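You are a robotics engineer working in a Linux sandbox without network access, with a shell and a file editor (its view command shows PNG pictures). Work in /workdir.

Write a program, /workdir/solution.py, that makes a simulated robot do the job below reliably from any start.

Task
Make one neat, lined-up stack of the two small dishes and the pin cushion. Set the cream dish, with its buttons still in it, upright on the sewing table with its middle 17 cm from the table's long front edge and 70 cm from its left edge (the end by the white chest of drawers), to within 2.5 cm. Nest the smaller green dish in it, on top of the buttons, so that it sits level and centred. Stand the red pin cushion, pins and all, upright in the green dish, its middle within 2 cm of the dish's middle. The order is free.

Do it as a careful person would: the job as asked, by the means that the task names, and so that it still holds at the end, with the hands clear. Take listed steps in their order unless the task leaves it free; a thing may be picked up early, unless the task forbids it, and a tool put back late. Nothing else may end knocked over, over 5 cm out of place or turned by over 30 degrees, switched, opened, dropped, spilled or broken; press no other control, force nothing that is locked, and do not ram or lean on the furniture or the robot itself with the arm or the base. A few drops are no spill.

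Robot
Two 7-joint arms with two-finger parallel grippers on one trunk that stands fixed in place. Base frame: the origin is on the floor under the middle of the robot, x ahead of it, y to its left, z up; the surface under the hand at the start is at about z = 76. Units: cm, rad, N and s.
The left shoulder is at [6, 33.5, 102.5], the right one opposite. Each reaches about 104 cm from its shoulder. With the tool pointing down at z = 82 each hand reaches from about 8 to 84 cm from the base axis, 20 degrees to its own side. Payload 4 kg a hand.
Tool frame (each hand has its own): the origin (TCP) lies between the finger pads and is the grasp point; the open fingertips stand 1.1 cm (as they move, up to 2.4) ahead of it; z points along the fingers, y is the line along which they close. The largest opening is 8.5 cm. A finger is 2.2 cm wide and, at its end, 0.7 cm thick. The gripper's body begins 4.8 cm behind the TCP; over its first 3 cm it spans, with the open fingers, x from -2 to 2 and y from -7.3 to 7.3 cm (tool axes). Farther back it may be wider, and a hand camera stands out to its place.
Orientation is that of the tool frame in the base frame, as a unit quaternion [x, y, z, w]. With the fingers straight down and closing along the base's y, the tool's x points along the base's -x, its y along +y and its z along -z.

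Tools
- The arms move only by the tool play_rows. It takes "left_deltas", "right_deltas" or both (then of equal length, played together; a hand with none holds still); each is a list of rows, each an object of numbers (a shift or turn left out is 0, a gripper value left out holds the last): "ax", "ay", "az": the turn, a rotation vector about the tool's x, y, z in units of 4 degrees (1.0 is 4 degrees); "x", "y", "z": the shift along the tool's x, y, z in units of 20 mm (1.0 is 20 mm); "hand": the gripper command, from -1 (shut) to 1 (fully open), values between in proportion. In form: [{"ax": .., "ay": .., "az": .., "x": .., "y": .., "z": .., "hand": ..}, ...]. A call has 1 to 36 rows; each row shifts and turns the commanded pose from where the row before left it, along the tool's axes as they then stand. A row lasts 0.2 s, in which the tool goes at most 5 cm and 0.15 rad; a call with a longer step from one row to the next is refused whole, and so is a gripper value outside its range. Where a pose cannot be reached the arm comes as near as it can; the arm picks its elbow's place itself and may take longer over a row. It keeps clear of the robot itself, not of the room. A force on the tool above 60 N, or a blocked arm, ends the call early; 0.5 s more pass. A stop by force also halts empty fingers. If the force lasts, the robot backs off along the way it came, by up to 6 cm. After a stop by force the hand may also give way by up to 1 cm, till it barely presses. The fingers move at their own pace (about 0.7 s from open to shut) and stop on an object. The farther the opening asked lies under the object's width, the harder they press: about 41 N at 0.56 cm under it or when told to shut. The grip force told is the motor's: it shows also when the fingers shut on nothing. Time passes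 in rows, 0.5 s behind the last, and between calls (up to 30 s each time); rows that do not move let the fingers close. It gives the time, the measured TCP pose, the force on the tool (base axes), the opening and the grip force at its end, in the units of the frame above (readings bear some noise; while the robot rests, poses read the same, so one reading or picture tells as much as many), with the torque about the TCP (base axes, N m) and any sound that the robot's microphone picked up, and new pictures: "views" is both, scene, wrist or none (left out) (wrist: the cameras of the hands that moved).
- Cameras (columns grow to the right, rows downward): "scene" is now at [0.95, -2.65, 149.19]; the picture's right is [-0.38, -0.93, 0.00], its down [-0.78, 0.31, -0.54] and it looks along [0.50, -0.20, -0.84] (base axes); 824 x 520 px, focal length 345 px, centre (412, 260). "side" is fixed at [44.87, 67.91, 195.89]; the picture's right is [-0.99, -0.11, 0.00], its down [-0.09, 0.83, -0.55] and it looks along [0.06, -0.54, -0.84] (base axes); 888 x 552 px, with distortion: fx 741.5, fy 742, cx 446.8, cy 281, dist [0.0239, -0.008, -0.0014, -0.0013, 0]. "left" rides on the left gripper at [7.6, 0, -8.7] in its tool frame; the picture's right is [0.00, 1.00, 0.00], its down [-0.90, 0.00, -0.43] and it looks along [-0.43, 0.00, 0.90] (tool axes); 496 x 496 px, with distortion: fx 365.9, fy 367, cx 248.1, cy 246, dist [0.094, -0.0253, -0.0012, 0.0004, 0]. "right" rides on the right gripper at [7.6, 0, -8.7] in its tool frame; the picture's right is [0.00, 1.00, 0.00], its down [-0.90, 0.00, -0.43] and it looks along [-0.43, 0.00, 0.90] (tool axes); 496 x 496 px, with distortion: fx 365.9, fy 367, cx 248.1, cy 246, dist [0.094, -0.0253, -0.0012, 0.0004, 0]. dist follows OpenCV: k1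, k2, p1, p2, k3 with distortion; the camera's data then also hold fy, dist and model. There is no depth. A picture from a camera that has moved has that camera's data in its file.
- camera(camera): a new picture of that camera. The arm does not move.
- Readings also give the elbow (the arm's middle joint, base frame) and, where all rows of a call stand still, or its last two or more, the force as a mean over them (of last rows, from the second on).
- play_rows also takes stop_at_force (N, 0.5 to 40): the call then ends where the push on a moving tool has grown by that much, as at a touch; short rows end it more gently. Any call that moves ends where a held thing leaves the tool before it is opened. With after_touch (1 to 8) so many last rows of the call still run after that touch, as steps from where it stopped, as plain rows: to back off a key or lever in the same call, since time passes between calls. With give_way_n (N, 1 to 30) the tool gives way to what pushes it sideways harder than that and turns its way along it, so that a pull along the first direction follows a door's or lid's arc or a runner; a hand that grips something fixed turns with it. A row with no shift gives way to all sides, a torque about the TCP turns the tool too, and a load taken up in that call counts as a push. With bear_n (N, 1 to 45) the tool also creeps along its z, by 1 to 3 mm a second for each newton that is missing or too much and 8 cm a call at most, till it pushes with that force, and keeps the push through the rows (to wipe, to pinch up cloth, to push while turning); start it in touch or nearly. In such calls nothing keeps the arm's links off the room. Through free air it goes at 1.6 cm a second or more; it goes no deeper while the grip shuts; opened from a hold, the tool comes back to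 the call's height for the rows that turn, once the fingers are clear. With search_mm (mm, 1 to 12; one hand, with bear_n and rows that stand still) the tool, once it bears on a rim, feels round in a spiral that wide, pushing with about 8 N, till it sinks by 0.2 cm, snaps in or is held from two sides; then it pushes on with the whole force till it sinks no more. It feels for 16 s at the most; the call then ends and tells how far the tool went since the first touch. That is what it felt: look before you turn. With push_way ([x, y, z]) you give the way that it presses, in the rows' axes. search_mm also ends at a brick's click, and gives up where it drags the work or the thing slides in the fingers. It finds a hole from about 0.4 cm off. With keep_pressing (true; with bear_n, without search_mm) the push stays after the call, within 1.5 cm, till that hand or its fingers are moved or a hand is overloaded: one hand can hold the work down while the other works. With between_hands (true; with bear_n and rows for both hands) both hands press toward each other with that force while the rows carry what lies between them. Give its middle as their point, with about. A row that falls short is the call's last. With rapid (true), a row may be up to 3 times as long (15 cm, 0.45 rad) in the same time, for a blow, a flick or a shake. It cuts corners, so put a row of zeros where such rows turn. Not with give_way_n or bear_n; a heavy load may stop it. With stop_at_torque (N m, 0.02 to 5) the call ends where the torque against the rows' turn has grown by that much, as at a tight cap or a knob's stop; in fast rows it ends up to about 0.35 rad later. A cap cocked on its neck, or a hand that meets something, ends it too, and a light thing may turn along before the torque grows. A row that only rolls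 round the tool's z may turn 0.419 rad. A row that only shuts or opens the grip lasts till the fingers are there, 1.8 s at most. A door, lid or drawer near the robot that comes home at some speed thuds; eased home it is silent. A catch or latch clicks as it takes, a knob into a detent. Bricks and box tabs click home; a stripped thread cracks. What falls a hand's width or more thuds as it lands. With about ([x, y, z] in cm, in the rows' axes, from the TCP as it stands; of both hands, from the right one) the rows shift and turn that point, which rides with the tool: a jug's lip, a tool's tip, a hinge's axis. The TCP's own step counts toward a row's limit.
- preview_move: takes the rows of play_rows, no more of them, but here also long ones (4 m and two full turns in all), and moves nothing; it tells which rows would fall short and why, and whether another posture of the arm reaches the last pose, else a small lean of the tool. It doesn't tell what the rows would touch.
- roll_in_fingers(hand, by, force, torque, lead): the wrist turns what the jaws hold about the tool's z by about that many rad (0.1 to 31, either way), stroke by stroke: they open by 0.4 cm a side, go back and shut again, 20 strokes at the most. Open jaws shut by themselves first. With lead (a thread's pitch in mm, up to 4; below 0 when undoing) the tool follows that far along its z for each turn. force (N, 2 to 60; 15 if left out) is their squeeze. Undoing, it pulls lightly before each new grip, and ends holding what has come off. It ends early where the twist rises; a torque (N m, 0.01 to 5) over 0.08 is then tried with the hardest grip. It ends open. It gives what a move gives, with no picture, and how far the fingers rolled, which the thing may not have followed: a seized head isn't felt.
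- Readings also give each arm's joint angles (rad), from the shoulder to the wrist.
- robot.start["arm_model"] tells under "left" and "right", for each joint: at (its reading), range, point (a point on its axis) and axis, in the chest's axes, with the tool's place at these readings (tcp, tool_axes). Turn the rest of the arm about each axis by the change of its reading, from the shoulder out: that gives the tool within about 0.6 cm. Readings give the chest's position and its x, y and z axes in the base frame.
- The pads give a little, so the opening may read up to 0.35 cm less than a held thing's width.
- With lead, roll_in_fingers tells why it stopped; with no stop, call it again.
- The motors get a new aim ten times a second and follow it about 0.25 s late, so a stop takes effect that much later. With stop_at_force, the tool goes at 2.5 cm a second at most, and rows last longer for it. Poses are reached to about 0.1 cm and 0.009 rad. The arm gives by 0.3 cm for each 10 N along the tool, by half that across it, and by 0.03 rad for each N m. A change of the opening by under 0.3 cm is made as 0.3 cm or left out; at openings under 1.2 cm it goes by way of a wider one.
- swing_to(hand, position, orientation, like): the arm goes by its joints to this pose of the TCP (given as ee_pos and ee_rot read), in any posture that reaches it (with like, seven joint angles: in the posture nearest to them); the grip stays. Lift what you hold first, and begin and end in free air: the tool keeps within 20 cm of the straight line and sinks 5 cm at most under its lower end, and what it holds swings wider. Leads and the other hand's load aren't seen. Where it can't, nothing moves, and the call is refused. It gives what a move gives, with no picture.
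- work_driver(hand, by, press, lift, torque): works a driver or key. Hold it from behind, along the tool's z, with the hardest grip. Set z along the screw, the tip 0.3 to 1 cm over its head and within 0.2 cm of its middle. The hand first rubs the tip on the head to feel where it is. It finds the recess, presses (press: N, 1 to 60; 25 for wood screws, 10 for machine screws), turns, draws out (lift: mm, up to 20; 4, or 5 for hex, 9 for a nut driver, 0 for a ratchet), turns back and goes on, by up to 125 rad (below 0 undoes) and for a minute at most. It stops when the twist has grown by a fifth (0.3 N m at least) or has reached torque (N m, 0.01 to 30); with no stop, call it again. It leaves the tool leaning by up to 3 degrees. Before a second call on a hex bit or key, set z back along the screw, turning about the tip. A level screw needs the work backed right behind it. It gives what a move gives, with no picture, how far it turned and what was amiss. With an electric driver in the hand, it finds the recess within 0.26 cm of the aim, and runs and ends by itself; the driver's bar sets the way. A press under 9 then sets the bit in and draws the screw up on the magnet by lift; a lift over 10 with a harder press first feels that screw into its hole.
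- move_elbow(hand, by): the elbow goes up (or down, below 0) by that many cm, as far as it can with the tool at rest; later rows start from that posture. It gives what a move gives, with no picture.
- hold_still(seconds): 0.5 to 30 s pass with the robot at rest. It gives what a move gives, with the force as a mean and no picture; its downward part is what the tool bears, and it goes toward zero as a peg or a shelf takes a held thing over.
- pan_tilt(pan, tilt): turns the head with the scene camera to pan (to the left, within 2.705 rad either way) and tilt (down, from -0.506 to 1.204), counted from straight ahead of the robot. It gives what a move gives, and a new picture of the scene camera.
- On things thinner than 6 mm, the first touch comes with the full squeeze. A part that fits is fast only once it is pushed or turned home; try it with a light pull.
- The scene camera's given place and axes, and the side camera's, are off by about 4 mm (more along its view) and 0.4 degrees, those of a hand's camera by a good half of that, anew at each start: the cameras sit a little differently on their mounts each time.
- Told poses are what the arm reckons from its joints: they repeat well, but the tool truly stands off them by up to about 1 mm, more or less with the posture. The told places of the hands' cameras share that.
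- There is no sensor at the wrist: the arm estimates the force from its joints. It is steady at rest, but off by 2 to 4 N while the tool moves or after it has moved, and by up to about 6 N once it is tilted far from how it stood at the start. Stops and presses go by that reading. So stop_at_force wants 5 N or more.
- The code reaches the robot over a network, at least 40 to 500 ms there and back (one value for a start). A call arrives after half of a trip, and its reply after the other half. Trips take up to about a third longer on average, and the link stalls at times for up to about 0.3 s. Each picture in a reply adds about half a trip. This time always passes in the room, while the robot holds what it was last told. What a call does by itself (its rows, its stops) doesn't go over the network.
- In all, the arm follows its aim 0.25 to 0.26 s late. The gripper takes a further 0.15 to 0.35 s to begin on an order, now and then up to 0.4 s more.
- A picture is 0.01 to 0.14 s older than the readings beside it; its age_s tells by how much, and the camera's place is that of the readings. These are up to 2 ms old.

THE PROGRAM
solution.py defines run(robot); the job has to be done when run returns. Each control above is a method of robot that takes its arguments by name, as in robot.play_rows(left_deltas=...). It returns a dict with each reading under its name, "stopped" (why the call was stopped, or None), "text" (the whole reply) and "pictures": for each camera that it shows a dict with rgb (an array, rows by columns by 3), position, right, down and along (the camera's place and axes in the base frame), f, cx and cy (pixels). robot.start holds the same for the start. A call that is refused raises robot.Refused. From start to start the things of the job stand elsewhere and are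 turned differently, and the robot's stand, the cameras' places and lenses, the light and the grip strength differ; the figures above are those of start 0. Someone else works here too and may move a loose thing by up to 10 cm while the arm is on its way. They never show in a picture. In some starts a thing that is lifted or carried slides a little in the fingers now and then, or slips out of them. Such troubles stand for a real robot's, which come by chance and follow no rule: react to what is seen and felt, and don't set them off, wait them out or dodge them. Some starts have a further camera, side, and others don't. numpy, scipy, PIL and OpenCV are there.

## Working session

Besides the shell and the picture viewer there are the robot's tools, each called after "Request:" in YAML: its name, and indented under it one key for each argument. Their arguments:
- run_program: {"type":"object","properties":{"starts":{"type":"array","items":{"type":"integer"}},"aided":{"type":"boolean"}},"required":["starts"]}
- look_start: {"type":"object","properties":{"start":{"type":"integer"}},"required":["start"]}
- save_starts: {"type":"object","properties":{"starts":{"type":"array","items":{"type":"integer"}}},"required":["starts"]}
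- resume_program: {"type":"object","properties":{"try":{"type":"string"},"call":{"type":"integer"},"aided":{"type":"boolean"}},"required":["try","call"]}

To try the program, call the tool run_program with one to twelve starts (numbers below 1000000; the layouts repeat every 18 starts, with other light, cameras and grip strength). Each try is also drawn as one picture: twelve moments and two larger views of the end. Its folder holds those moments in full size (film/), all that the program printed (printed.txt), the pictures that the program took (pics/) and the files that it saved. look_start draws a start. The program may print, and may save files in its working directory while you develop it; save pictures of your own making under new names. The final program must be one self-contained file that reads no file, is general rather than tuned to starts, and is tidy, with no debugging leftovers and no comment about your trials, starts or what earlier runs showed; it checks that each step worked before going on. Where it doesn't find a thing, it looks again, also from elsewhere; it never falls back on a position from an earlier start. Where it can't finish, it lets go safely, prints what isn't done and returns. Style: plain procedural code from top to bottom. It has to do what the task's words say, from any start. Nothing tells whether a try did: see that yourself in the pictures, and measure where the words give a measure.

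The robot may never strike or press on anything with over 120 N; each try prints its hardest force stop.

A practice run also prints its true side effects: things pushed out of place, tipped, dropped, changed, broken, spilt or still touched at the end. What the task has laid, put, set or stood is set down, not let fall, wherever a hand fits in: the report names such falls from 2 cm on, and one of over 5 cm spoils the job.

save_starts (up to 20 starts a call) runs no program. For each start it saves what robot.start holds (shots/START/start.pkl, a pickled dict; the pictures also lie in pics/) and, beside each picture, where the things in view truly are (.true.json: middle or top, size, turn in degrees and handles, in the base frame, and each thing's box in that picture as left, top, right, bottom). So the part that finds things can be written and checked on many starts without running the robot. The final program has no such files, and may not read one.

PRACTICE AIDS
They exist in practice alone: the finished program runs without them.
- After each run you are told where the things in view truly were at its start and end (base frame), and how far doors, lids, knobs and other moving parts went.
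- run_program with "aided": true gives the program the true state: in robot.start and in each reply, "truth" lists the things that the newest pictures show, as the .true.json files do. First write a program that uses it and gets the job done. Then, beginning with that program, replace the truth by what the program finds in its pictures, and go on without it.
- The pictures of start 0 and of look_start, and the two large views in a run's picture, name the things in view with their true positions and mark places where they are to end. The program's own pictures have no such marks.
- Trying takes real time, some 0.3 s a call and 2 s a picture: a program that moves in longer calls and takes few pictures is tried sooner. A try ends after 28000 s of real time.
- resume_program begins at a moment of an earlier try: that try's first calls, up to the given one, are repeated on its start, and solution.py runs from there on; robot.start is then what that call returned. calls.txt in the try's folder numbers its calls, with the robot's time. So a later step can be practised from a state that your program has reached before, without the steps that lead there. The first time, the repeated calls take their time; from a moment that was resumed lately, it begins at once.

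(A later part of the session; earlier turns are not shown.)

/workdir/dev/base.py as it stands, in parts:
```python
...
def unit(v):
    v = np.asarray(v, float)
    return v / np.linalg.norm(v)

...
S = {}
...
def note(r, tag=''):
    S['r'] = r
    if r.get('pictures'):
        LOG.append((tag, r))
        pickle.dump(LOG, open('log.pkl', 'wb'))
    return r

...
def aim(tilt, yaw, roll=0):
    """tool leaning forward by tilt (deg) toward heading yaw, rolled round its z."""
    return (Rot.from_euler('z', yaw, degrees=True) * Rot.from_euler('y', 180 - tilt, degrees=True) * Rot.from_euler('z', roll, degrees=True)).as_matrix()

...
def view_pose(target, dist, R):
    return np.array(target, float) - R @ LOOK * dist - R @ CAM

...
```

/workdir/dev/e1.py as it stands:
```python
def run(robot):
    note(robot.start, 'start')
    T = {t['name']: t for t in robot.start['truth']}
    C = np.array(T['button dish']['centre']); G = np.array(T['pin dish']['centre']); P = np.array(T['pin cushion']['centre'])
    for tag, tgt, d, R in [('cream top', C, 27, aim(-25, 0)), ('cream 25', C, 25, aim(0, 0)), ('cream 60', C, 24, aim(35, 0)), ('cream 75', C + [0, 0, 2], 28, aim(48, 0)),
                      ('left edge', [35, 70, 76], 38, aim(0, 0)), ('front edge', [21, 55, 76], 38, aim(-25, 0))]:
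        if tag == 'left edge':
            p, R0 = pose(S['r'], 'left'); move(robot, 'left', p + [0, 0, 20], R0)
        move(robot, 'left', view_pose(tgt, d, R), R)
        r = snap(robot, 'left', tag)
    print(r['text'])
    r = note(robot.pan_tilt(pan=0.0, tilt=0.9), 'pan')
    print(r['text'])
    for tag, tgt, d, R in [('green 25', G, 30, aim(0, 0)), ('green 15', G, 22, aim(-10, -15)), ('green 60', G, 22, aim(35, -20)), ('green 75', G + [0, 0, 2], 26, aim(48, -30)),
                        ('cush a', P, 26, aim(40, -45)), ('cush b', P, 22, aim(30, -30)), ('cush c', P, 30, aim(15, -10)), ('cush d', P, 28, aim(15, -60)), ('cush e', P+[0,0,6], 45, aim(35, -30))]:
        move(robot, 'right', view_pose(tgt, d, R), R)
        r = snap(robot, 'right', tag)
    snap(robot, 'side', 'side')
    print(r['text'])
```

```bash
cd /workdir; cat > dev/kin.py <<'E'
import pickle, numpy as np
from scipy.spatial.transform import Rotation as Rot
from scipy.optimize import least_squares
exec(open('/workdir/dev/base.py').read())
s0=pickle.load(open('/workdir/shots/0/start.pkl','rb'))
CH=np.array(s0['chest position'])
def fk(hand,q,joints=False):
    m=s0['arm_model'][hand]
    R=np.eye(3); t=np.zeros(3); pts=[]
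    for i in range(7):
        p=np.array(m['point'][i]); a=unit(m['axis'][i])
        pts.append(R@p+t+CH)
        Ri=Rot.from_rotvec(a*(q[i]-m['at'][i])).as_matrix()
        t=t+R@(p-Ri@p); R=R@Ri
    P=R@np.array(m['tcp'])+t+CH; RR=R@np.array(m['tool_axes']).T
    return (P,RR,pts) if joints else (P,RR)
def ik(hand,p,R,q0=None):
    m=s0['arm_model'][hand]; q0=np.array(m['at'] if q0 is None else q0)
    rg=np.array(m['range'])
    def f(q):
        P,RR=fk(hand,q)
        return np.r_[P-p,30*Rot.from_matrix(RR.T@R).as_rotvec(),0.03*(q-q0)]
    o=least_squares(f,np.clip(q0,rg[:,0]+1e-3,rg[:,1]-1e-3),bounds=(rg[:,0],rg[:,1]))
    return o.x,np.linalg.norm(o.fun[:6])
E
python3 -c "
exec(open('dev/kin.py').read())
C=np.array([76,19,77.8]);G=np.array([67.9,-17.4,77.1]);P=np.array([81.4,-23.5,78.3])
for h,tag, tgt, d, R in [('left','cream 15', C, 22, aim(-10, 0)), ('left','cream 25', C, 25, aim(0, 0)), ('left','cream 60', C, 24, aim(35, 0)), ('left','cream 75', C + [0, 0, 2], 28, aim(48, 0)),('left','left edge', [35, 70, 76], 38, aim(0, 0)), ('left','front edge', [21, 55, 76], 38, aim(-25, 0))]+[('right',)+x for x in[('green 25', G, 30, aim(0, 0)), ('green 15', G, 22, aim(-10, -15)), ('green 60', G, 22, aim(35, -20)), ('green 75', G + [0, 0, 2], 26, aim(48, -30)),('cush a', P, 26, aim(40, -45)), ('cush b', P, 22, aim(30, -30)), ('cush c', P, 30, aim(15, -10)), ('cush d', P, 28, aim(15, -60)), ('cush e', P+[0,0,6], 45, aim(35, -30))]]:
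    q,e=ik(h,view_pose(tgt,d,R),R); print(tag, view_pose(tgt,d,R).round(1), q.round(2), round(e,2))
print()
for tilt in (20,30,40,50,60,70):
  for yaw in (0,-20,-40,-60,-80):
    q,e=ik('right',np.array([91.4,-23.5,82]),aim(tilt,yaw)); print(tilt,yaw,q.round(2),round(e,2))
"
```

```text
cream 15 [76.1 19.  89.1] [ 0.22  1.34  2.32  0.03 -2.35  1.91  2.93] 3.67
cream 25 [72.9 19.  91.7] [ 0.11  1.1  -0.47  0.49  0.42  1.59  2.82] 0.0
cream 60 [66.3 19.  86.9] [0.46 0.63 0.22 1.83 0.47 0.12 2.37] 0.0
cream 75 [60.7 19.  87.6] [-0.33  1.01 -1.18  2.16  2.16  1.21  1.08] 0.0
left edge [ 26.3  70.  101.6] [-1.72  1.22 -2.09  1.6   1.17  2.04  3.05] 0.76
front edge [ 23.9  55.  102.9] [-1.52  0.66 -1.49  1.74  0.63  1.82  3.05] 0.0
green 25 [ 62.6 -17.4  95.5] [-0.01  0.82 -0.64  1.06  0.46  1.4   2.6 ] 0.0
green 15 [ 68.  -17.4  88.4] [ 0.08  1.14 -0.56  0.56  0.41  1.66  2.51] 0.0
green 60 [ 60.5 -14.7  85.2] [ 0.18  0.77 -0.61  1.81  1.44  0.88  1.09] 0.0
green 75 [ 56.3 -10.7  86.3] [ 0.45  0.85 -0.6   1.81  1.51  1.25  0.68] 0.0
cush a [ 72.8 -14.9  87.3] [ 0.46  0.97 -0.2   1.12  0.98  1.11  1.31] 0.0
cush b [ 75.2 -19.9  87. ] [ 0.22  0.9  -0.27  1.21  0.84  0.88  1.76] 0.0
cush c [ 71.7 -21.8  94.7] [-0.03  0.82 -0.55  1.07  0.57  1.14  2.45] 0.0
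cush d [ 77.1 -16.1  93.2] [ 0.38  1.28  1.86  0.03 -1.58  1.81  1.82] 0.41
cush e [ 57.2  -9.5 103.7] [ 0.4   0.52 -0.54  1.45  0.92  1.26  1.44] 0.0

20 0 [ 0.16  1.46  2.24  0.03 -2.19  1.32  3.  ] 1.66
20 -20 [ 0.21  1.46  2.3   0.03 -2.12  1.34  2.61] 2.47
20 -40 [ 0.24  1.47  2.34  0.03 -2.06  1.39  2.23] 4.13
20 -60 [ 0.27  1.47  2.36  0.03 -2.02  1.44  1.88] 6.38
20 -80 [ 0.27  1.47  2.37  0.03 -2.02  1.5   1.55] 8.9
30 0 [ 0.03  1.29 -0.47  0.53  0.63  0.88  2.8 ] 0.0
30 -20 [ 0.16  1.37 -0.34  0.3   0.66  1.07  2.43] 0.0
30 -40 [ 0.29  1.49  2.28  0.03 -1.84  1.33  2.16] 1.96
30 -60 [ 0.32  1.5   2.36  0.03 -1.85  1.42  1.82] 5.35
30 -80 [ 0.33  1.5   2.38  0.03 -1.85  1.51  1.51] 9.06
40 0 [ 0.02  1.17 -0.32  0.9   0.76  0.48  2.52] 0.0
40 -20 [ 0.18  1.22 -0.19  0.73  0.83  0.73  2.09] 0.0
40 -40 [ 0.32  1.5   0.94  0.03 -0.33  1.25  2.06] 0.11
40 -60 [ 0.37  1.53  2.35  0.03 -1.67  1.4   1.74] 4.59
40 -80 [ 0.38  1.53  2.38  0.03 -1.68  1.51  1.47] 9.38
50 0 [-0.09  1.19 -0.56  1.11  1.74  0.43  1.71] 0.0
50 -20 [0.28 1.18 0.02 0.95 1.1  0.51 1.66] 0.0
50 -40 [ 0.34  1.39 -0.05  0.46  0.96  1.01  1.69] 0.0
50 -60 [ 0.42  1.58  2.36  0.03 -1.49  1.39  1.66] 4.12
50 -80 [ 0.43  1.57  2.39  0.03 -1.53  1.52  1.44] 9.84
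60 0 [-0.27  1.39 -1.02  1.24  2.46  0.74  1.47] 0.0
60 -20 [ 0.1   1.25 -0.47  1.07  1.98  0.81  1.16] 0.0
60 -40 [0.4  1.39 0.04 0.6  1.16 0.95 1.41] 0.0
60 -60 [ 0.46  1.64  2.36  0.03 -1.31  1.38  1.58] 3.98
60 -80 [ 0.46  1.62  2.39  0.03 -1.37  1.53  1.41] 10.43
70 0 [ 0.28  1.19  0.22  1.35 -0.21 -0.59  3.05] 0.0
70 -20 [ 0.08  1.33 -0.55  1.13  2.32  0.99  0.94] 0.0
70 -40 [0.44 1.44 0.09 0.64 1.37 0.98 1.18] 0.0
70 -60 [ 0.49  1.7   2.37  0.03 -1.15  1.38  1.5 ] 4.17
70 -80 [ 0.49  1.68  2.4   0.03 -1.22  1.55  1.39] 11.13
```

```bash
cd /workdir; python3 - <<'E'
s=open('dev/base.py').read()
s=s.replace("    S['r'] = r\n","    if 'left_ee_pos' in r: S['r'] = r\n")
open('dev/base.py','w').write(s)
s=open('dev/e1.py').read()
s=s.replace("('cream top', C, 27, aim(-25, 0)), ","").replace("('cream 25', C, 25, aim(0, 0))","('cream 25', C, 25, aim(0, 0)), ('cream 25 near', C, 18, aim(3, 0))")
s=s.replace("('left edge', [35, 70, 76], 38, aim(0, 0)), ('front edge', [21, 55, 76], 38, aim(-25, 0))","('left edge', [40, 62, 76], 40, aim(0, 70)), ('front edge', [25, 60, 76], 42, aim(0, 90))")
s=s.replace("('cush d', P, 28, aim(15, -60))","('cush d', P, 28, aim(20, -55))")
open('dev/e1.py','w').write(s)
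E
cat dev/base.py dev/e1.py > solution.py
```

```text
(no output)
```

Request:
run_program:
  starts: [0]
  aided: true

```text
start 0: the program ran to its end; ended at 36 s after 33 calls; force stops 0; side effects: none; picture: runs/003_start0/film.png
truly, at the start (base frame, cm): button dish middle [76.0, 19.0, 77.8], turned -90.0 degrees; sewing table top [33.5, -40.0, 76.0], turned -90.0 degrees; pin dish middle [67.9, -17.4, 77.1], turned 172.0 degrees; pin cushion middle [81.4, -23.5, 78.3], turned -90.0 degrees; jersey swatch middle [54.0, 14.4, 76.0], its own corners [[47.5, 18.5, 76.0], [47.9, 10.0, 76.0], [60.4, 10.3, 76.0], [60.0, 18.8, 76.0]], 100% lying open; fabric offcut middle [54.5, 22.2, 76.1], its own corners [[49.7, 23.2, 76.1], [50.1, 20.8, 76.1], [59.3, 21.3, 76.1], [58.8, 23.8, 76.1]], 100% lying open; fabric offcut middle [54.4, 26.1, 76.1], its own corners [[50.0, 28.3, 76.1], [49.8, 25.8, 76.1], [58.8, 24.0, 76.1], [59.0, 26.5, 76.1]], 100% lying open; tailors chalk middle [65.3, 13.5, 76.3], turned -90.0 degrees; tailors chalk middle [65.3, 19.6, 76.3], turned -60.0 degrees; woven swatch middle [54.5, 3.4, 76.1], its own corners [[48.6, 8.3, 76.1], [47.9, -0.1, 76.1], [60.3, -1.5, 76.1], [61.0, 6.9, 76.1]], 100% lying open; tweezers middle [63.8, -2.0, 76.4], turned -90.0 degrees; needle air button middle [69.6, -34.0, 98.3], slid to -0.0 (shut 0.0, open 0.3); tweezer leg middle [63.2, -1.2, 76.4], turned to -0.0 degrees (shut 0.0, open 5.0); lint brush middle [67.1, 1.8, 76.5], turned -85.0 degrees; button middle [73.8, 18.3, 76.9], turned 110.0 degrees; button middle [74.6, 20.9, 76.9], turned 60.0 degrees
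truly, at the end (base frame, cm): button dish middle [76.0, 19.0, 77.8], turned -90.0 degrees; sewing table top [33.5, -40.0, 76.0], turned -90.0 degrees; pin dish middle [67.9, -17.4, 77.1], turned 172.0 degrees; pin cushion middle [81.4, -23.5, 78.3], turned -90.0 degrees; foot pressure dial middle [75.8, -29.3, 101.8], turned to -0.0 degrees (shut -60.0, open 60.0); woven swatch middle [54.0, -8.1, 76.1], its own corners [[47.4, -4.1, 76.1], [48.0, -12.6, 76.1], [60.5, -12.0, 76.1], [59.9, -3.6, 76.1]], 100% lying open; needle air button middle [69.6, -34.0, 98.3], slid to -0.0 (shut 0.0, open 0.3); tweezer leg middle [63.2, -1.2, 76.4], turned to -0.0 degrees (shut 0.0, open 5.0); tweezers middle [63.8, -2.0, 76.4], turned -90.0 degrees; woven swatch middle [54.5, 3.4, 76.1], its own corners [[48.6, 8.3, 76.1], [47.9, -0.1, 76.1], [60.3, -1.5, 76.1], [61.0, 6.9, 76.1]], 100% lying open; lint brush middle [67.1, 1.8, 76.5], turned -85.0 degrees; needle pack middle [73.5, -5.0, 76.3], turned -96.0 degrees; button pin middle [80.1, -22.1, 80.5], turned -128.0 degrees; button pin middle [79.3, -22.4, 79.6], turned -175.0 degrees; needle pack middle [73.9, 0.5, 76.3], turned -89.0 degrees; button pin middle [80.0, -21.1, 79.5], turned -142.0 degrees
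truly, parts that move: needle air button slides from 0 (shut) to 3 (open) mm: -0 at the start, -0 to -0 on the way, -0 at the end; tweezer leg turns from 0 (shut) to 5 (open) degrees: -0 at the start, -0 to -0 on the way, -0 at the end; foot pressure dial turns from -60 (shut) to 60 (open) degrees: -0 at the start, -0 to -0 on the way, -0 at the end; red tension dial turns from -60 (shut) to 60 (open) degrees: -0 at the start, -0 to -0 on the way, -0 at the end; green tension dial turns from -60 (shut) to 60 (open) degrees: -0 at the start, -0 to -0 on the way, -0 at the end; feed dog slides from -3 (shut) to 3 (open) mm: 0 at the start, 0 to 0 on the way, 0 at the end; presser foot slides from -1 (shut) to 5 (open) mm: -0 at the start, -0 to -0 on the way, -0 at the end; yellow tension dial turns from -60 (shut) to 60 (open) degrees: -0 at the start, -0 to -0 on the way, -0 at the end
5  0.14 -0.16] rot 0.51 F [0.4, -3.4, 1.1] gap 8.51 0.0 None q [-0.003, 0.178, 0.693, 1.744, -0.122, 1.257, 2.651] t 13.8
 left to [ 25.    49.56 105.23] err [ 0.   -0.06  0.09] rot 0.16 F [0.5, -3.2, 1.8] gap 8.51 0.2 None q [0.094, -0.192, 0.672, 1.97, 0.122, 1.323, 2.11] t 16.1
taken
clock: 17.5
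left_ee_pos: [25.09, 49.48, 105.31]
left_ee_rot: [-0.707, 0.707, -0.001, 0.001]
left_contact_force: [0.3, -2.9, 1.3]
left_torque: [0.35, 0.15, -0.03]
left_finger_gap: 8.51
left_gripper_force: 0.0
left_joint angles: [0.094, -0.192, 0.672, 1.97, 0.122, 1.321, 2.11]
left_elbow: [-1.5, 34.41, 143.89]
right_ee_pos: [42.9, -16.65, 109.94]
right_ee_rot: [0.001, 1.0, 0.0, 0.0]
right_contact_force: [-0.8, 0.3, -1.0]
right_torque: [-0.06, -0.09, 0.06]
right_finger_gap: 8.51
right_gripper_force: 0.1
right_joint angles: [-0.176, 0.309, -0.824, 1.421, 0.225, 1.506, 2.503]
right_elbow: [18.0, -35.91, 142.71]
chest position: [0.01, -0.0, 102.48]
chest axes: [[1.0, 0.0, 0.0], [0.0, 1.0, 0.0], [0.0, 0.0, 1.0]]
head pan, tilt: [0.002, 0.901]
 right to [ 62.62 -17.4   95.49] err [ 0.05  0.04 -0.02] rot 0.11 F [-0.1, 0.4, 0.3] gap 8.51 0.1 None q [-0.019, 0.827, -0.668, 1.049, 0.478, 1.408, 2.587] t 19.7
 right to [ 68.01 -17.43  88.42] err [-0.01 -0.04  0.03] rot 0.36 F [-0.4, -0.1, 0.4] gap 8.51 0.1 None q [0.072, 1.143, -0.586, 0.562, 0.422, 1.656, 2.508] t 21.2
 right to [ 60.46 -14.69  85.19] err [-0.03  0.08  0.03] rot 0.33 F [2.1, 1.3, -1.4] gap 8.51 0.1 None q [0.674, 0.667, 0.15, 1.824, 0.986, 0.464, 1.361] t 23.7
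 right to [ 56.32 -10.71  86.34] err [-0.03 -0.09 -0.04] rot 0.4 F [1.6, 1.7, -2.1] gap 8.51 0.0 None q [1.094, 0.766, 0.387, 1.847, 1.061, 0.648, 0.885] t 25.0
 right to [ 72.75 -14.85  87.33] err [ 0.03  0.02 -0.13] rot 0.39 F [0.6, 2.5, -1.3] gap 8.51 0.1 None q [0.613, 0.962, 0.148, 1.129, 0.674, 0.986, 1.454] t 26.8
 right to [ 75.18 -19.91  87.05] err [0.01 0.05 0.08] rot 0.25 F [0.8, 2.3, -0.5] gap 8.51 0.0 None q [0.335, 0.876, -0.047, 1.215, 0.628, 0.801, 1.871] t 28.9
 right to [ 71.69 -21.79  94.7 ] err [-0.01  0.01  0.04] rot 0.42 F [0.2, 1.0, -0.6] gap 8.51 0.1 None q [0.038, 0.792, -0.382, 1.073, 0.429, 1.105, 2.536] t 30.5
 right to [ 75.76 -15.45  92.37] err [ 0.05 -0.03 -0.06] rot 0.22 F [1.0, 0.5, -1.1] gap 8.51 0.1 None q [0.368, 1.108, -0.099, 0.466, 0.431, 1.506, 1.756] t 33.6
 right to [ 57.22  -9.54 103.74] err [-0.07 -0.    0.01] rot 0.22 F [0.8, 2.1, -1.5] gap 8.51 0.0 None q [0.679, 0.466, -0.084, 1.466, 0.703, 1.119, 1.58] t 35.8
taken
```

```bash
cd /workdir; ls runs/003_start0 runs/003_start0/pics; head -12 runs/003_start0/printed.txt | cut -c1-220; cat > dev/show.py <<'E'
import pickle, cv2, numpy as np, sys
L=pickle.load(open(sys.argv[1]+'/log.pkl','rb'))
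cols=int(sys.argv[3]); want=sys.argv[4:]
ims=[]
for k,(tag,r) in enumerate(L):
    for c,p in r['pictures'].items():
        if want and str(k) not in want: continue
        im=p['rgb'][:,:,::-1].copy()
        if c in('left','right'): im=cv2.rotate(im,cv2.ROTATE_180)
        im=(255*(im/255.)**0.8).astype(np.uint8)
        im=cv2.resize(im,None,fx=496/im.shape[1],fy=496/im.shape[1],interpolation=cv2.INTER_AREA)
        cv2.putText(im,f'{k} {tag} {c}',(5,20),0,0.6,(0,255,255),1)
        ims.append(im)
h=w=496
rows=(len(ims)+cols-1)//cols
M=np.zeros((rows*h,cols*w,3),np.uint8)
for k,im in enumerate(ims):
    M[k//cols*h:k//cols*h+im.shape[0],k%cols*w:k%cols*w+im.shape[1]]=im
cv2.imwrite(sys.argv[2],M)
E
python3 dev/show.py runs/003_start0 v/a.png 3 1 2 3 4 5 6 8 9 10;python3 dev/show.py runs/003_start0 v/b.png 3 11 12 13 14 15 16
```

```text
runs/003_start0:
calls.txt
film
film.png
log.pkl
pics
printed.txt
solution.py

runs/003_start0/pics:
000_left.json
000_left.png
000_right.json
000_right.png
000_scene.json
000_scene.png
000_side.json
000_side.png
002_left.json
002_left.png
004_left.json
004_left.png
007_left.json
007_left.png
009_left.json
009_left.png
013_left.json
013_left.png
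015_left.json
015_left.png
016_scene.json
016_scene.png
018_right.json
018_right.png
020_right.json
020_right.png
023_right.json
023_right.png
025_right.json
025_right.png
027_right.json
027_right.png
030_right.json
030_right.png
032_right.json
032_right.png
034_right.json
034_right.png
037_right.json
037_right.png
038_side.json
038_side.png
 left to [72.86 19.   91.68] err [-0.01 -0.04  0.02] rot 0.16 F [-1.5, -1.5, 1.5] gap 8.51 0.1 None q [0.103, 1.107, -0.496, 0.489, 0.438, 1.597, 2.812] t 2.1
 left to [75.47 19.   85.34] err [-0.    0.02 -0.04] rot 0.36 F [1.7, -1.0, 1.3] gap 8.51 0.0 None q [0.094, 1.169, -0.476, 0.559, 0.461, 1.419, 2.798] t 3.3
 left to [66.34 19.   86.87] err [-0.02  0.04  0.1 ] rot 0.35 F [-1.2, -0.6, 2.1] gap 8.51 0.0 None q [0.309, 0.627, -0.002, 1.82, 1.03, 0.201, 1.862] t 5.7
 left to [60.71 19.   87.61] err [-0.    0.05 -0.09] rot 0.27 F [-0.7, -1.5, 3.1] gap 8.51 0.1 None q [1.157, 0.874, 1.129, 2.208, 0.737, -0.539, 1.754] t 8.5
 left to [ 60.71  19.05 107.52] err [-0.06 -0.04  0.04] rot 0.1 F [1.2, -2.4, 1.2] gap 8.51 0.1 None q [0.693, 0.175, 0.328, 1.922, 0.738, 0.353, 2.135] t 10.6
 left to [ 36.72  53.   103.42] err [ 0.15  0.14 -0.16] rot 0.51 F [0.4, -3.4, 1.1] gap 8.51 0.0 None q [-0.003, 0.178, 0.693, 1.744, -0.122, 1.257, 2.651] t 13.8
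 left to [ 25.    49.56 105.23] err [ 0.   -0.06  0.09] rot 0.16 F [0.5, -3.2, 1.8] gap 8.51 0.2 None q [0.094, -0.192, 0.672, 1.97, 0.122, 1.323, 2.11] t 16.1
taken
clock: 17.5
left_ee_pos: [25.09, 49.48, 105.31]
left_ee_rot: [-0.707, 0.707, -0.001, 0.001]
left_contact_force: [0.3, -2.9, 1.3]
```

View /workdir/v/a.png

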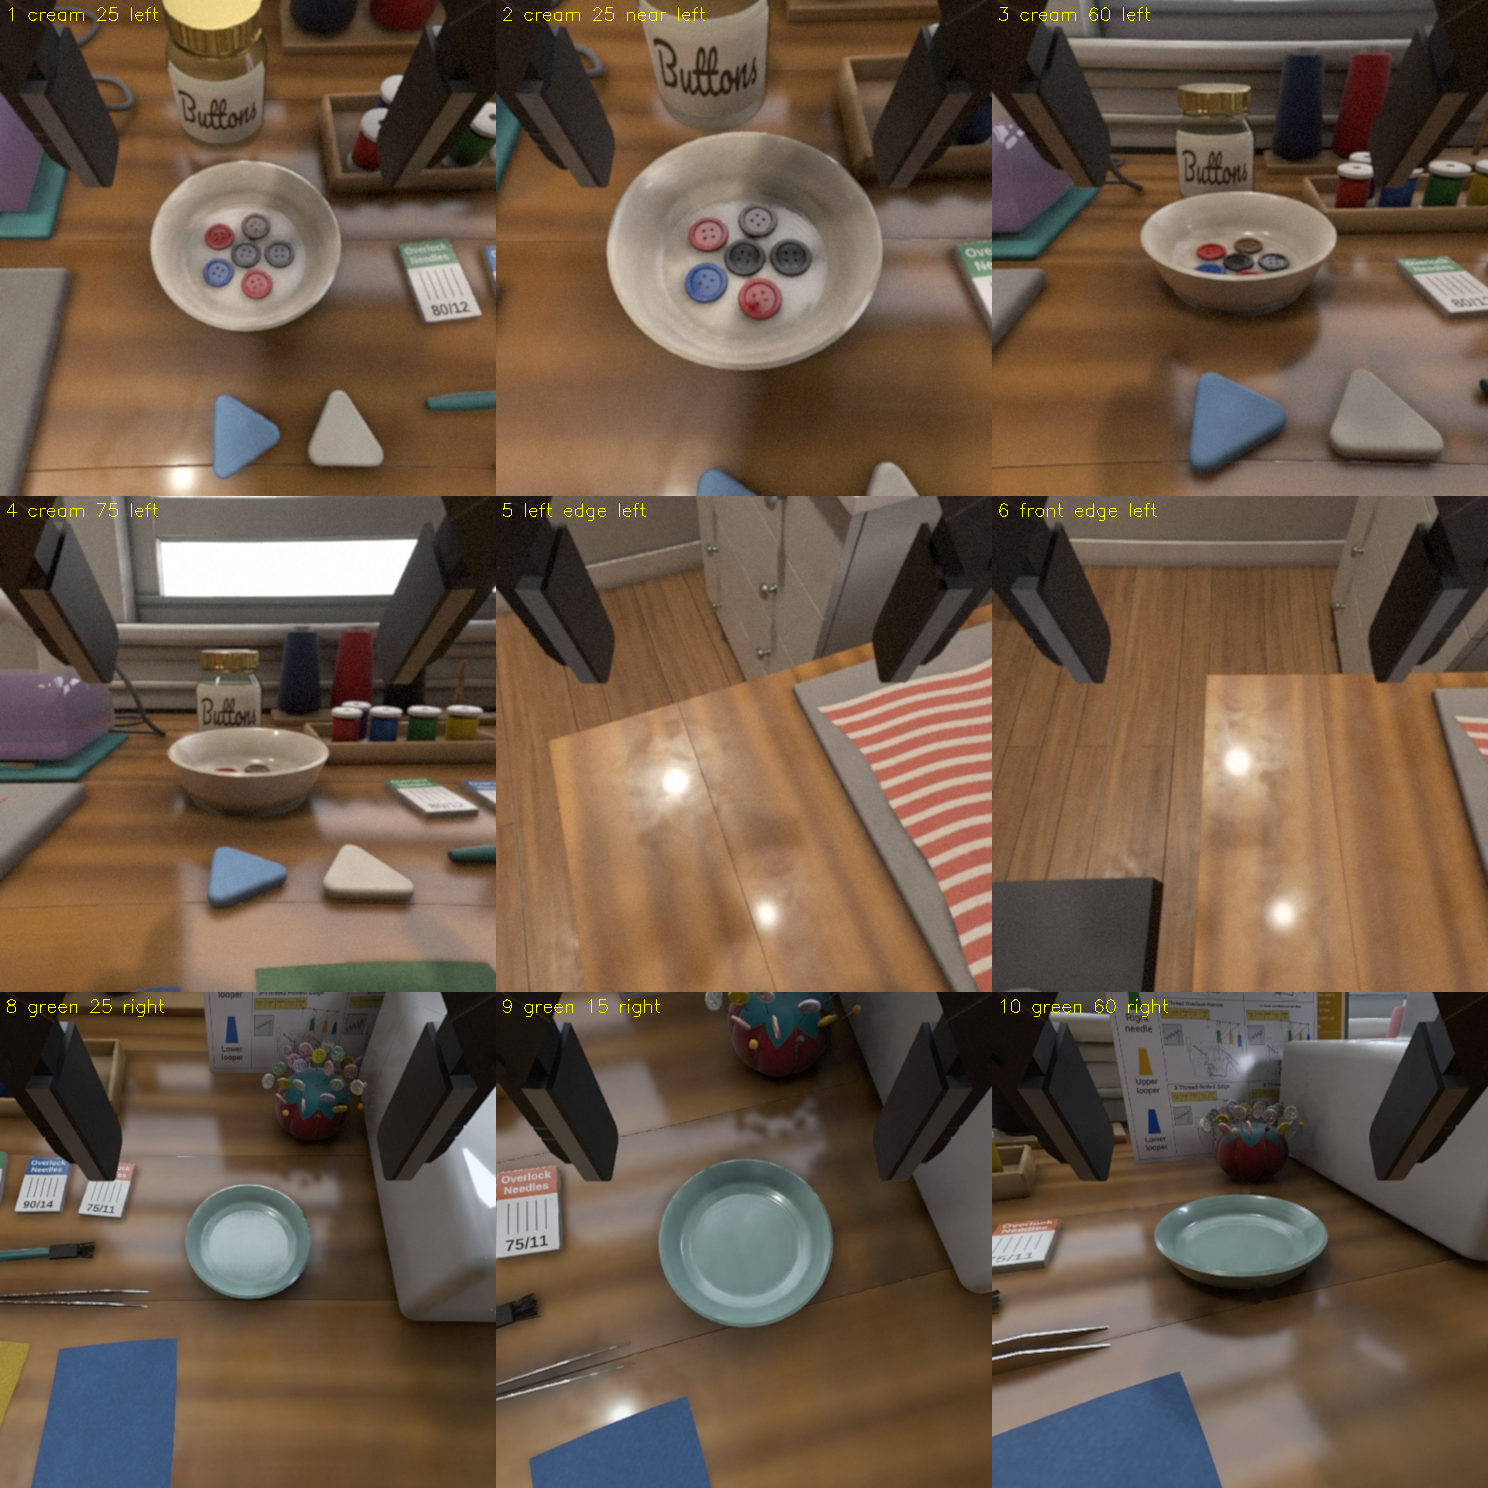

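View /workdir/v/b.png

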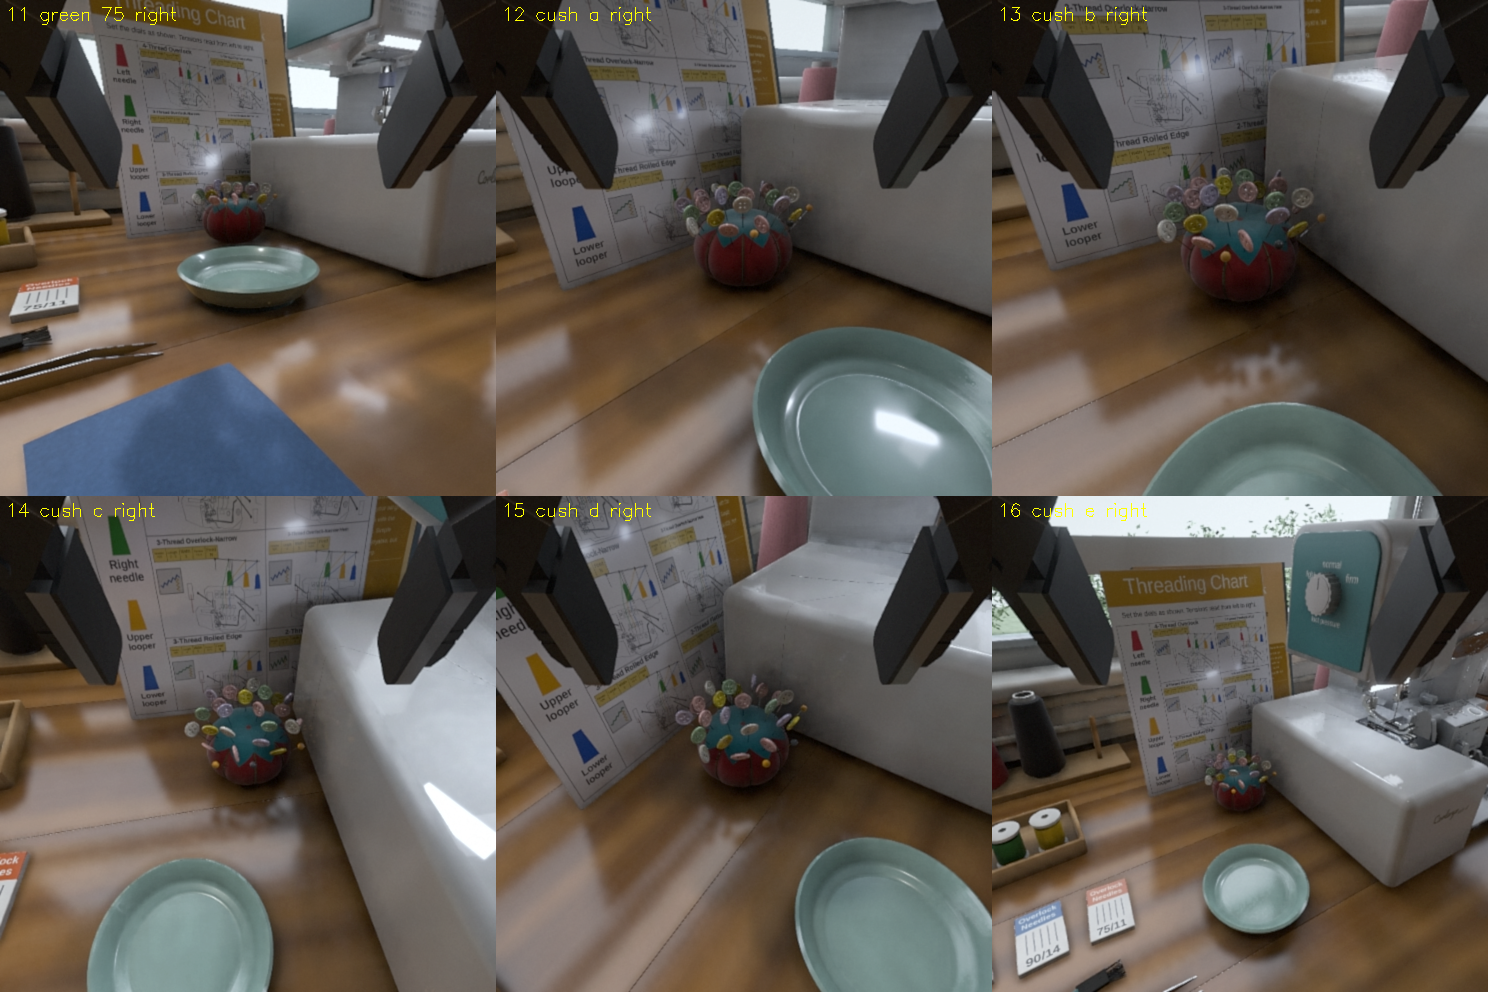

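```bash
cd /workdir; cat > dev/geo.py <<'E'
import pickle, cv2, numpy as np
def project(p, X):
    X=np.asarray(X,float); d=X-p['position']
    z=d@p['along']; x=d@p['right']/z; y=d@p['down']/z
    if 'dist' in p:
        k1,k2,p1,p2,k3=p['dist']; r2=x*x+y*y; k=1+r2*(k1+r2*(k2+r2*k3))
        x,y=x*k+2*p1*x*y+p2*(r2+2*x*x), y*k+p1*(r2+2*y*y)+2*p2*x*y
    return np.stack([p['cx']+p['f']*x,p['cy']+p.get('fy',p['f'])*y],-1)
def ray(p,uv):
    K=np.array([[p['f'],0,p['cx']],[0,p.get('fy',p['f']),p['cy']],[0,0,1]])
    xy=cv2.undistortPoints(np.array(uv,float).reshape(-1,1,2),K,np.array(p.get('dist',np.zeros(5)),float)).reshape(-1,2)
    d=xy[:,:1]*p['right']+xy[:,1:]*p['down']+p['along']
    return d/np.linalg.norm(d,axis=1,keepdims=True)
def hit(p,uv,z):
    d=ray(p,uv); return p['position']+d*((z-p['position'][2])/d[:,2:])
def tri(obs):
    A=np.zeros((3,3));b=np.zeros(3)
    for p,uv in obs:
        d=ray(p,uv)[0]; M=np.eye(3)-np.outer(d,d); A+=M; b+=M@p['position']
    X=np.linalg.solve(A,b)
    return X.round(2),[np.round(project(p,X)-uv,1) for p,uv in obs]
def circ(c,r,z,n=90):
    a=np.linspace(0,2*np.pi,n); return np.stack([c[0]+r*np.cos(a),c[1]+r*np.sin(a),np.full(n,z)],-1)
def zoom(p,X,half,curves=(),size=740,gamma=0.6,flip=True):
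    u,v=project(p,X); k=size/2/half
    im=cv2.warpAffine(p['rgb'][:,:,::-1],np.array([[k,0,size/2-k*u],[0,k,size/2-k*v]]),(size,size),flags=cv2.INTER_CUBIC)
    im=(255*(im/255.)**gamma).astype(np.uint8)
    for c,col in curves:
        for q in (project(p,c)-[u,v])*k+size/2:
            cv2.circle(im,(int(q[0]),int(q[1])),1,col,-1)
    return cv2.rotate(im,cv2.ROTATE_180) if flip else im
def pic(L,k): return list(L[k][1]['pictures'].values())[0]
E
python3 -c "
exec(open('dev/geo.py').read())
L=pickle.load(open('runs/003_start0/log.pkl','rb'))
C=[76,19,77.8];G=[67.9,-17.4,77.1];P=[81.4,-23.5,78.3]
cc=[(circ(C,6,79.65),(0,255,0)),(circ(C,4.0,76.0),(255,0,0)),(circ(C,4,76.7),(0,0,255))]
gc=[(circ(G,5,78.15),(0,255,0)),(circ(G,3.5,76.0),(255,0,0)),(circ(G,3.5,76.4),(0,0,255))]
a=np.hstack([zoom(pic(L,2),C,150,cc),zoom(pic(L,4),C,90,cc)]); b=np.hstack([zoom(pic(L,9),G,100,gc),zoom(pic(L,11),G,80,gc)])
cv2.imwrite('v/a.png',np.vstack([a,b]))
pc=[(circ(P,3.4,78.1),(0,255,0))]
a=np.hstack([zoom(pic(L,11),P,55,pc,gamma=.5),zoom(pic(L,12),P,90,pc,gamma=.5)]); b=np.hstack([zoom(pic(L,13),P,100,pc,gamma=.5),zoom(pic(L,14),P,80,pc,gamma=.5)])
cv2.imwrite('v/b.png',np.vstack([a,b]))
seen=set()
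for tag,r in L:
  for t in r.get('truth',[]):
    if 'pin' in t['name'] or 'chart' in t['name'] or 'serger' in t['name']:
        t={k:v for k,v in t.items() if k!='box'}
        if str(t) not in seen: seen.add(str(t)); print(t)
"
```

```text
{'name': 'pin dish', 'centre': [67.9, -17.4, 77.1], 'size': [10.0, 9.8, 2.2], 'yaw': 172.0, 'tilt': 0, 'foot_top_z': [76.0, 78.2]}
{'name': 'pin cushion', 'centre': [81.4, -23.5, 78.3], 'size': [7.0, 6.6, 4.5], 'yaw': -90.0, 'tilt': 0, 'foot_top_z': [76.0, 80.5]}
{'name': 'pink thread', 'centre': [76.7, -39.5, 107.5], 'corners': [[78.8, -48.5, 107.8], [79.2, -32.5, 107.5], [73.4, -33.6, 107.5], [74.5, -46.2, 107.5]], 'top_z': 107.8}
{'name': 'glass-head pin', 'centre': [78.5, -21.2, 79.8], 'size': [0.5, 0.5, 4.1], 'yaw': -103.0, 'tilt': 39, 'foot_top_z': [78.0, 81.6]}
{'name': 'glass-head pin', 'centre': [78.2, -23.1, 79.8], 'size': [0.5, 0.5, 4.1], 'yaw': -89.0, 'tilt': 36, 'foot_top_z': [78.0, 81.7]}
{'name': 'button pin', 'centre': [79.2, -23.7, 80.4], 'size': [1.2, 0.2, 4.8], 'yaw': -103.0, 'tilt': 24, 'foot_top_z': [78.0, 82.7]}
{'name': 'button pin', 'centre': [79.3, -22.4, 79.6], 'size': [1.2, 0.2, 4.8], 'yaw': -175.0, 'tilt': 30, 'foot_top_z': [77.2, 81.9]}
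{'name': 'button pin', 'centre': [80.1, -22.1, 80.5], 'size': [1.2, 0.2, 4.8], 'yaw': -128.0, 'tilt': 20, 'foot_top_z': [78.2, 82.8]}
{'name': 'button pin', 'centre': [80.0, -21.1, 79.5], 'size': [1.2, 0.2, 4.8], 'yaw': -142.0, 'tilt': 34, 'foot_top_z': [77.4, 81.6]}
{'name': 'button pin', 'centre': [79.1, -24.6, 79.4], 'size': [1.2, 0.2, 4.8], 'yaw': -80.0, 'tilt': 32, 'foot_top_z': [77.2, 81.6]}
{'name': 'button pin', 'centre': [80.3, -24.4, 80.2], 'size': [1.2, 0.2, 4.8], 'yaw': -101.0, 'tilt': 17, 'foot_top_z': [77.7, 82.6]}
{'name': 'button pin', 'centre': [81.0, -21.3, 79.7], 'size': [1.2, 0.2, 4.8], 'yaw': -111.0, 'tilt': 27, 'foot_top_z': [77.3, 82.1]}
{'name': 'button pin', 'centre': [81.5, -20.3, 79.5], 'size': [1.2, 0.2, 4.8], 'yaw': -47.0, 'tilt': 37, 'foot_top_z': [77.3, 81.7]}
{'name': 'glass-head pin', 'centre': [79.1, -25.9, 79.7], 'size': [0.5, 0.5, 4.1], 'yaw': -88.0, 'tilt': 38, 'foot_top_z': [77.8, 81.5]}
{'name': 'button pin', 'centre': [80.1, -25.7, 80.2], 'size': [1.2, 0.2, 4.8], 'yaw': -134.0, 'tilt': 28, 'foot_top_z': [77.8, 82.6]}
{'name': 'button pin', 'centre': [81.6, -22.2, 80.5], 'size': [1.2, 0.2, 4.8], 'yaw': -80.0, 'tilt': 14, 'foot_top_z': [78.0, 83.0]}
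{'name': 'button pin', 'centre': [82.4, -21.0, 79.7], 'size': [1.2, 0.2, 4.8], 'yaw': -94.0, 'tilt': 31, 'foot_top_z': [77.3, 82.0]}
{'name': 'button pin', 'centre': [82.7, -22.0, 79.8], 'size': [1.2, 0.2, 4.8], 'yaw': -83.0, 'tilt': 23, 'foot_top_z': [77.5, 82.2]}
```

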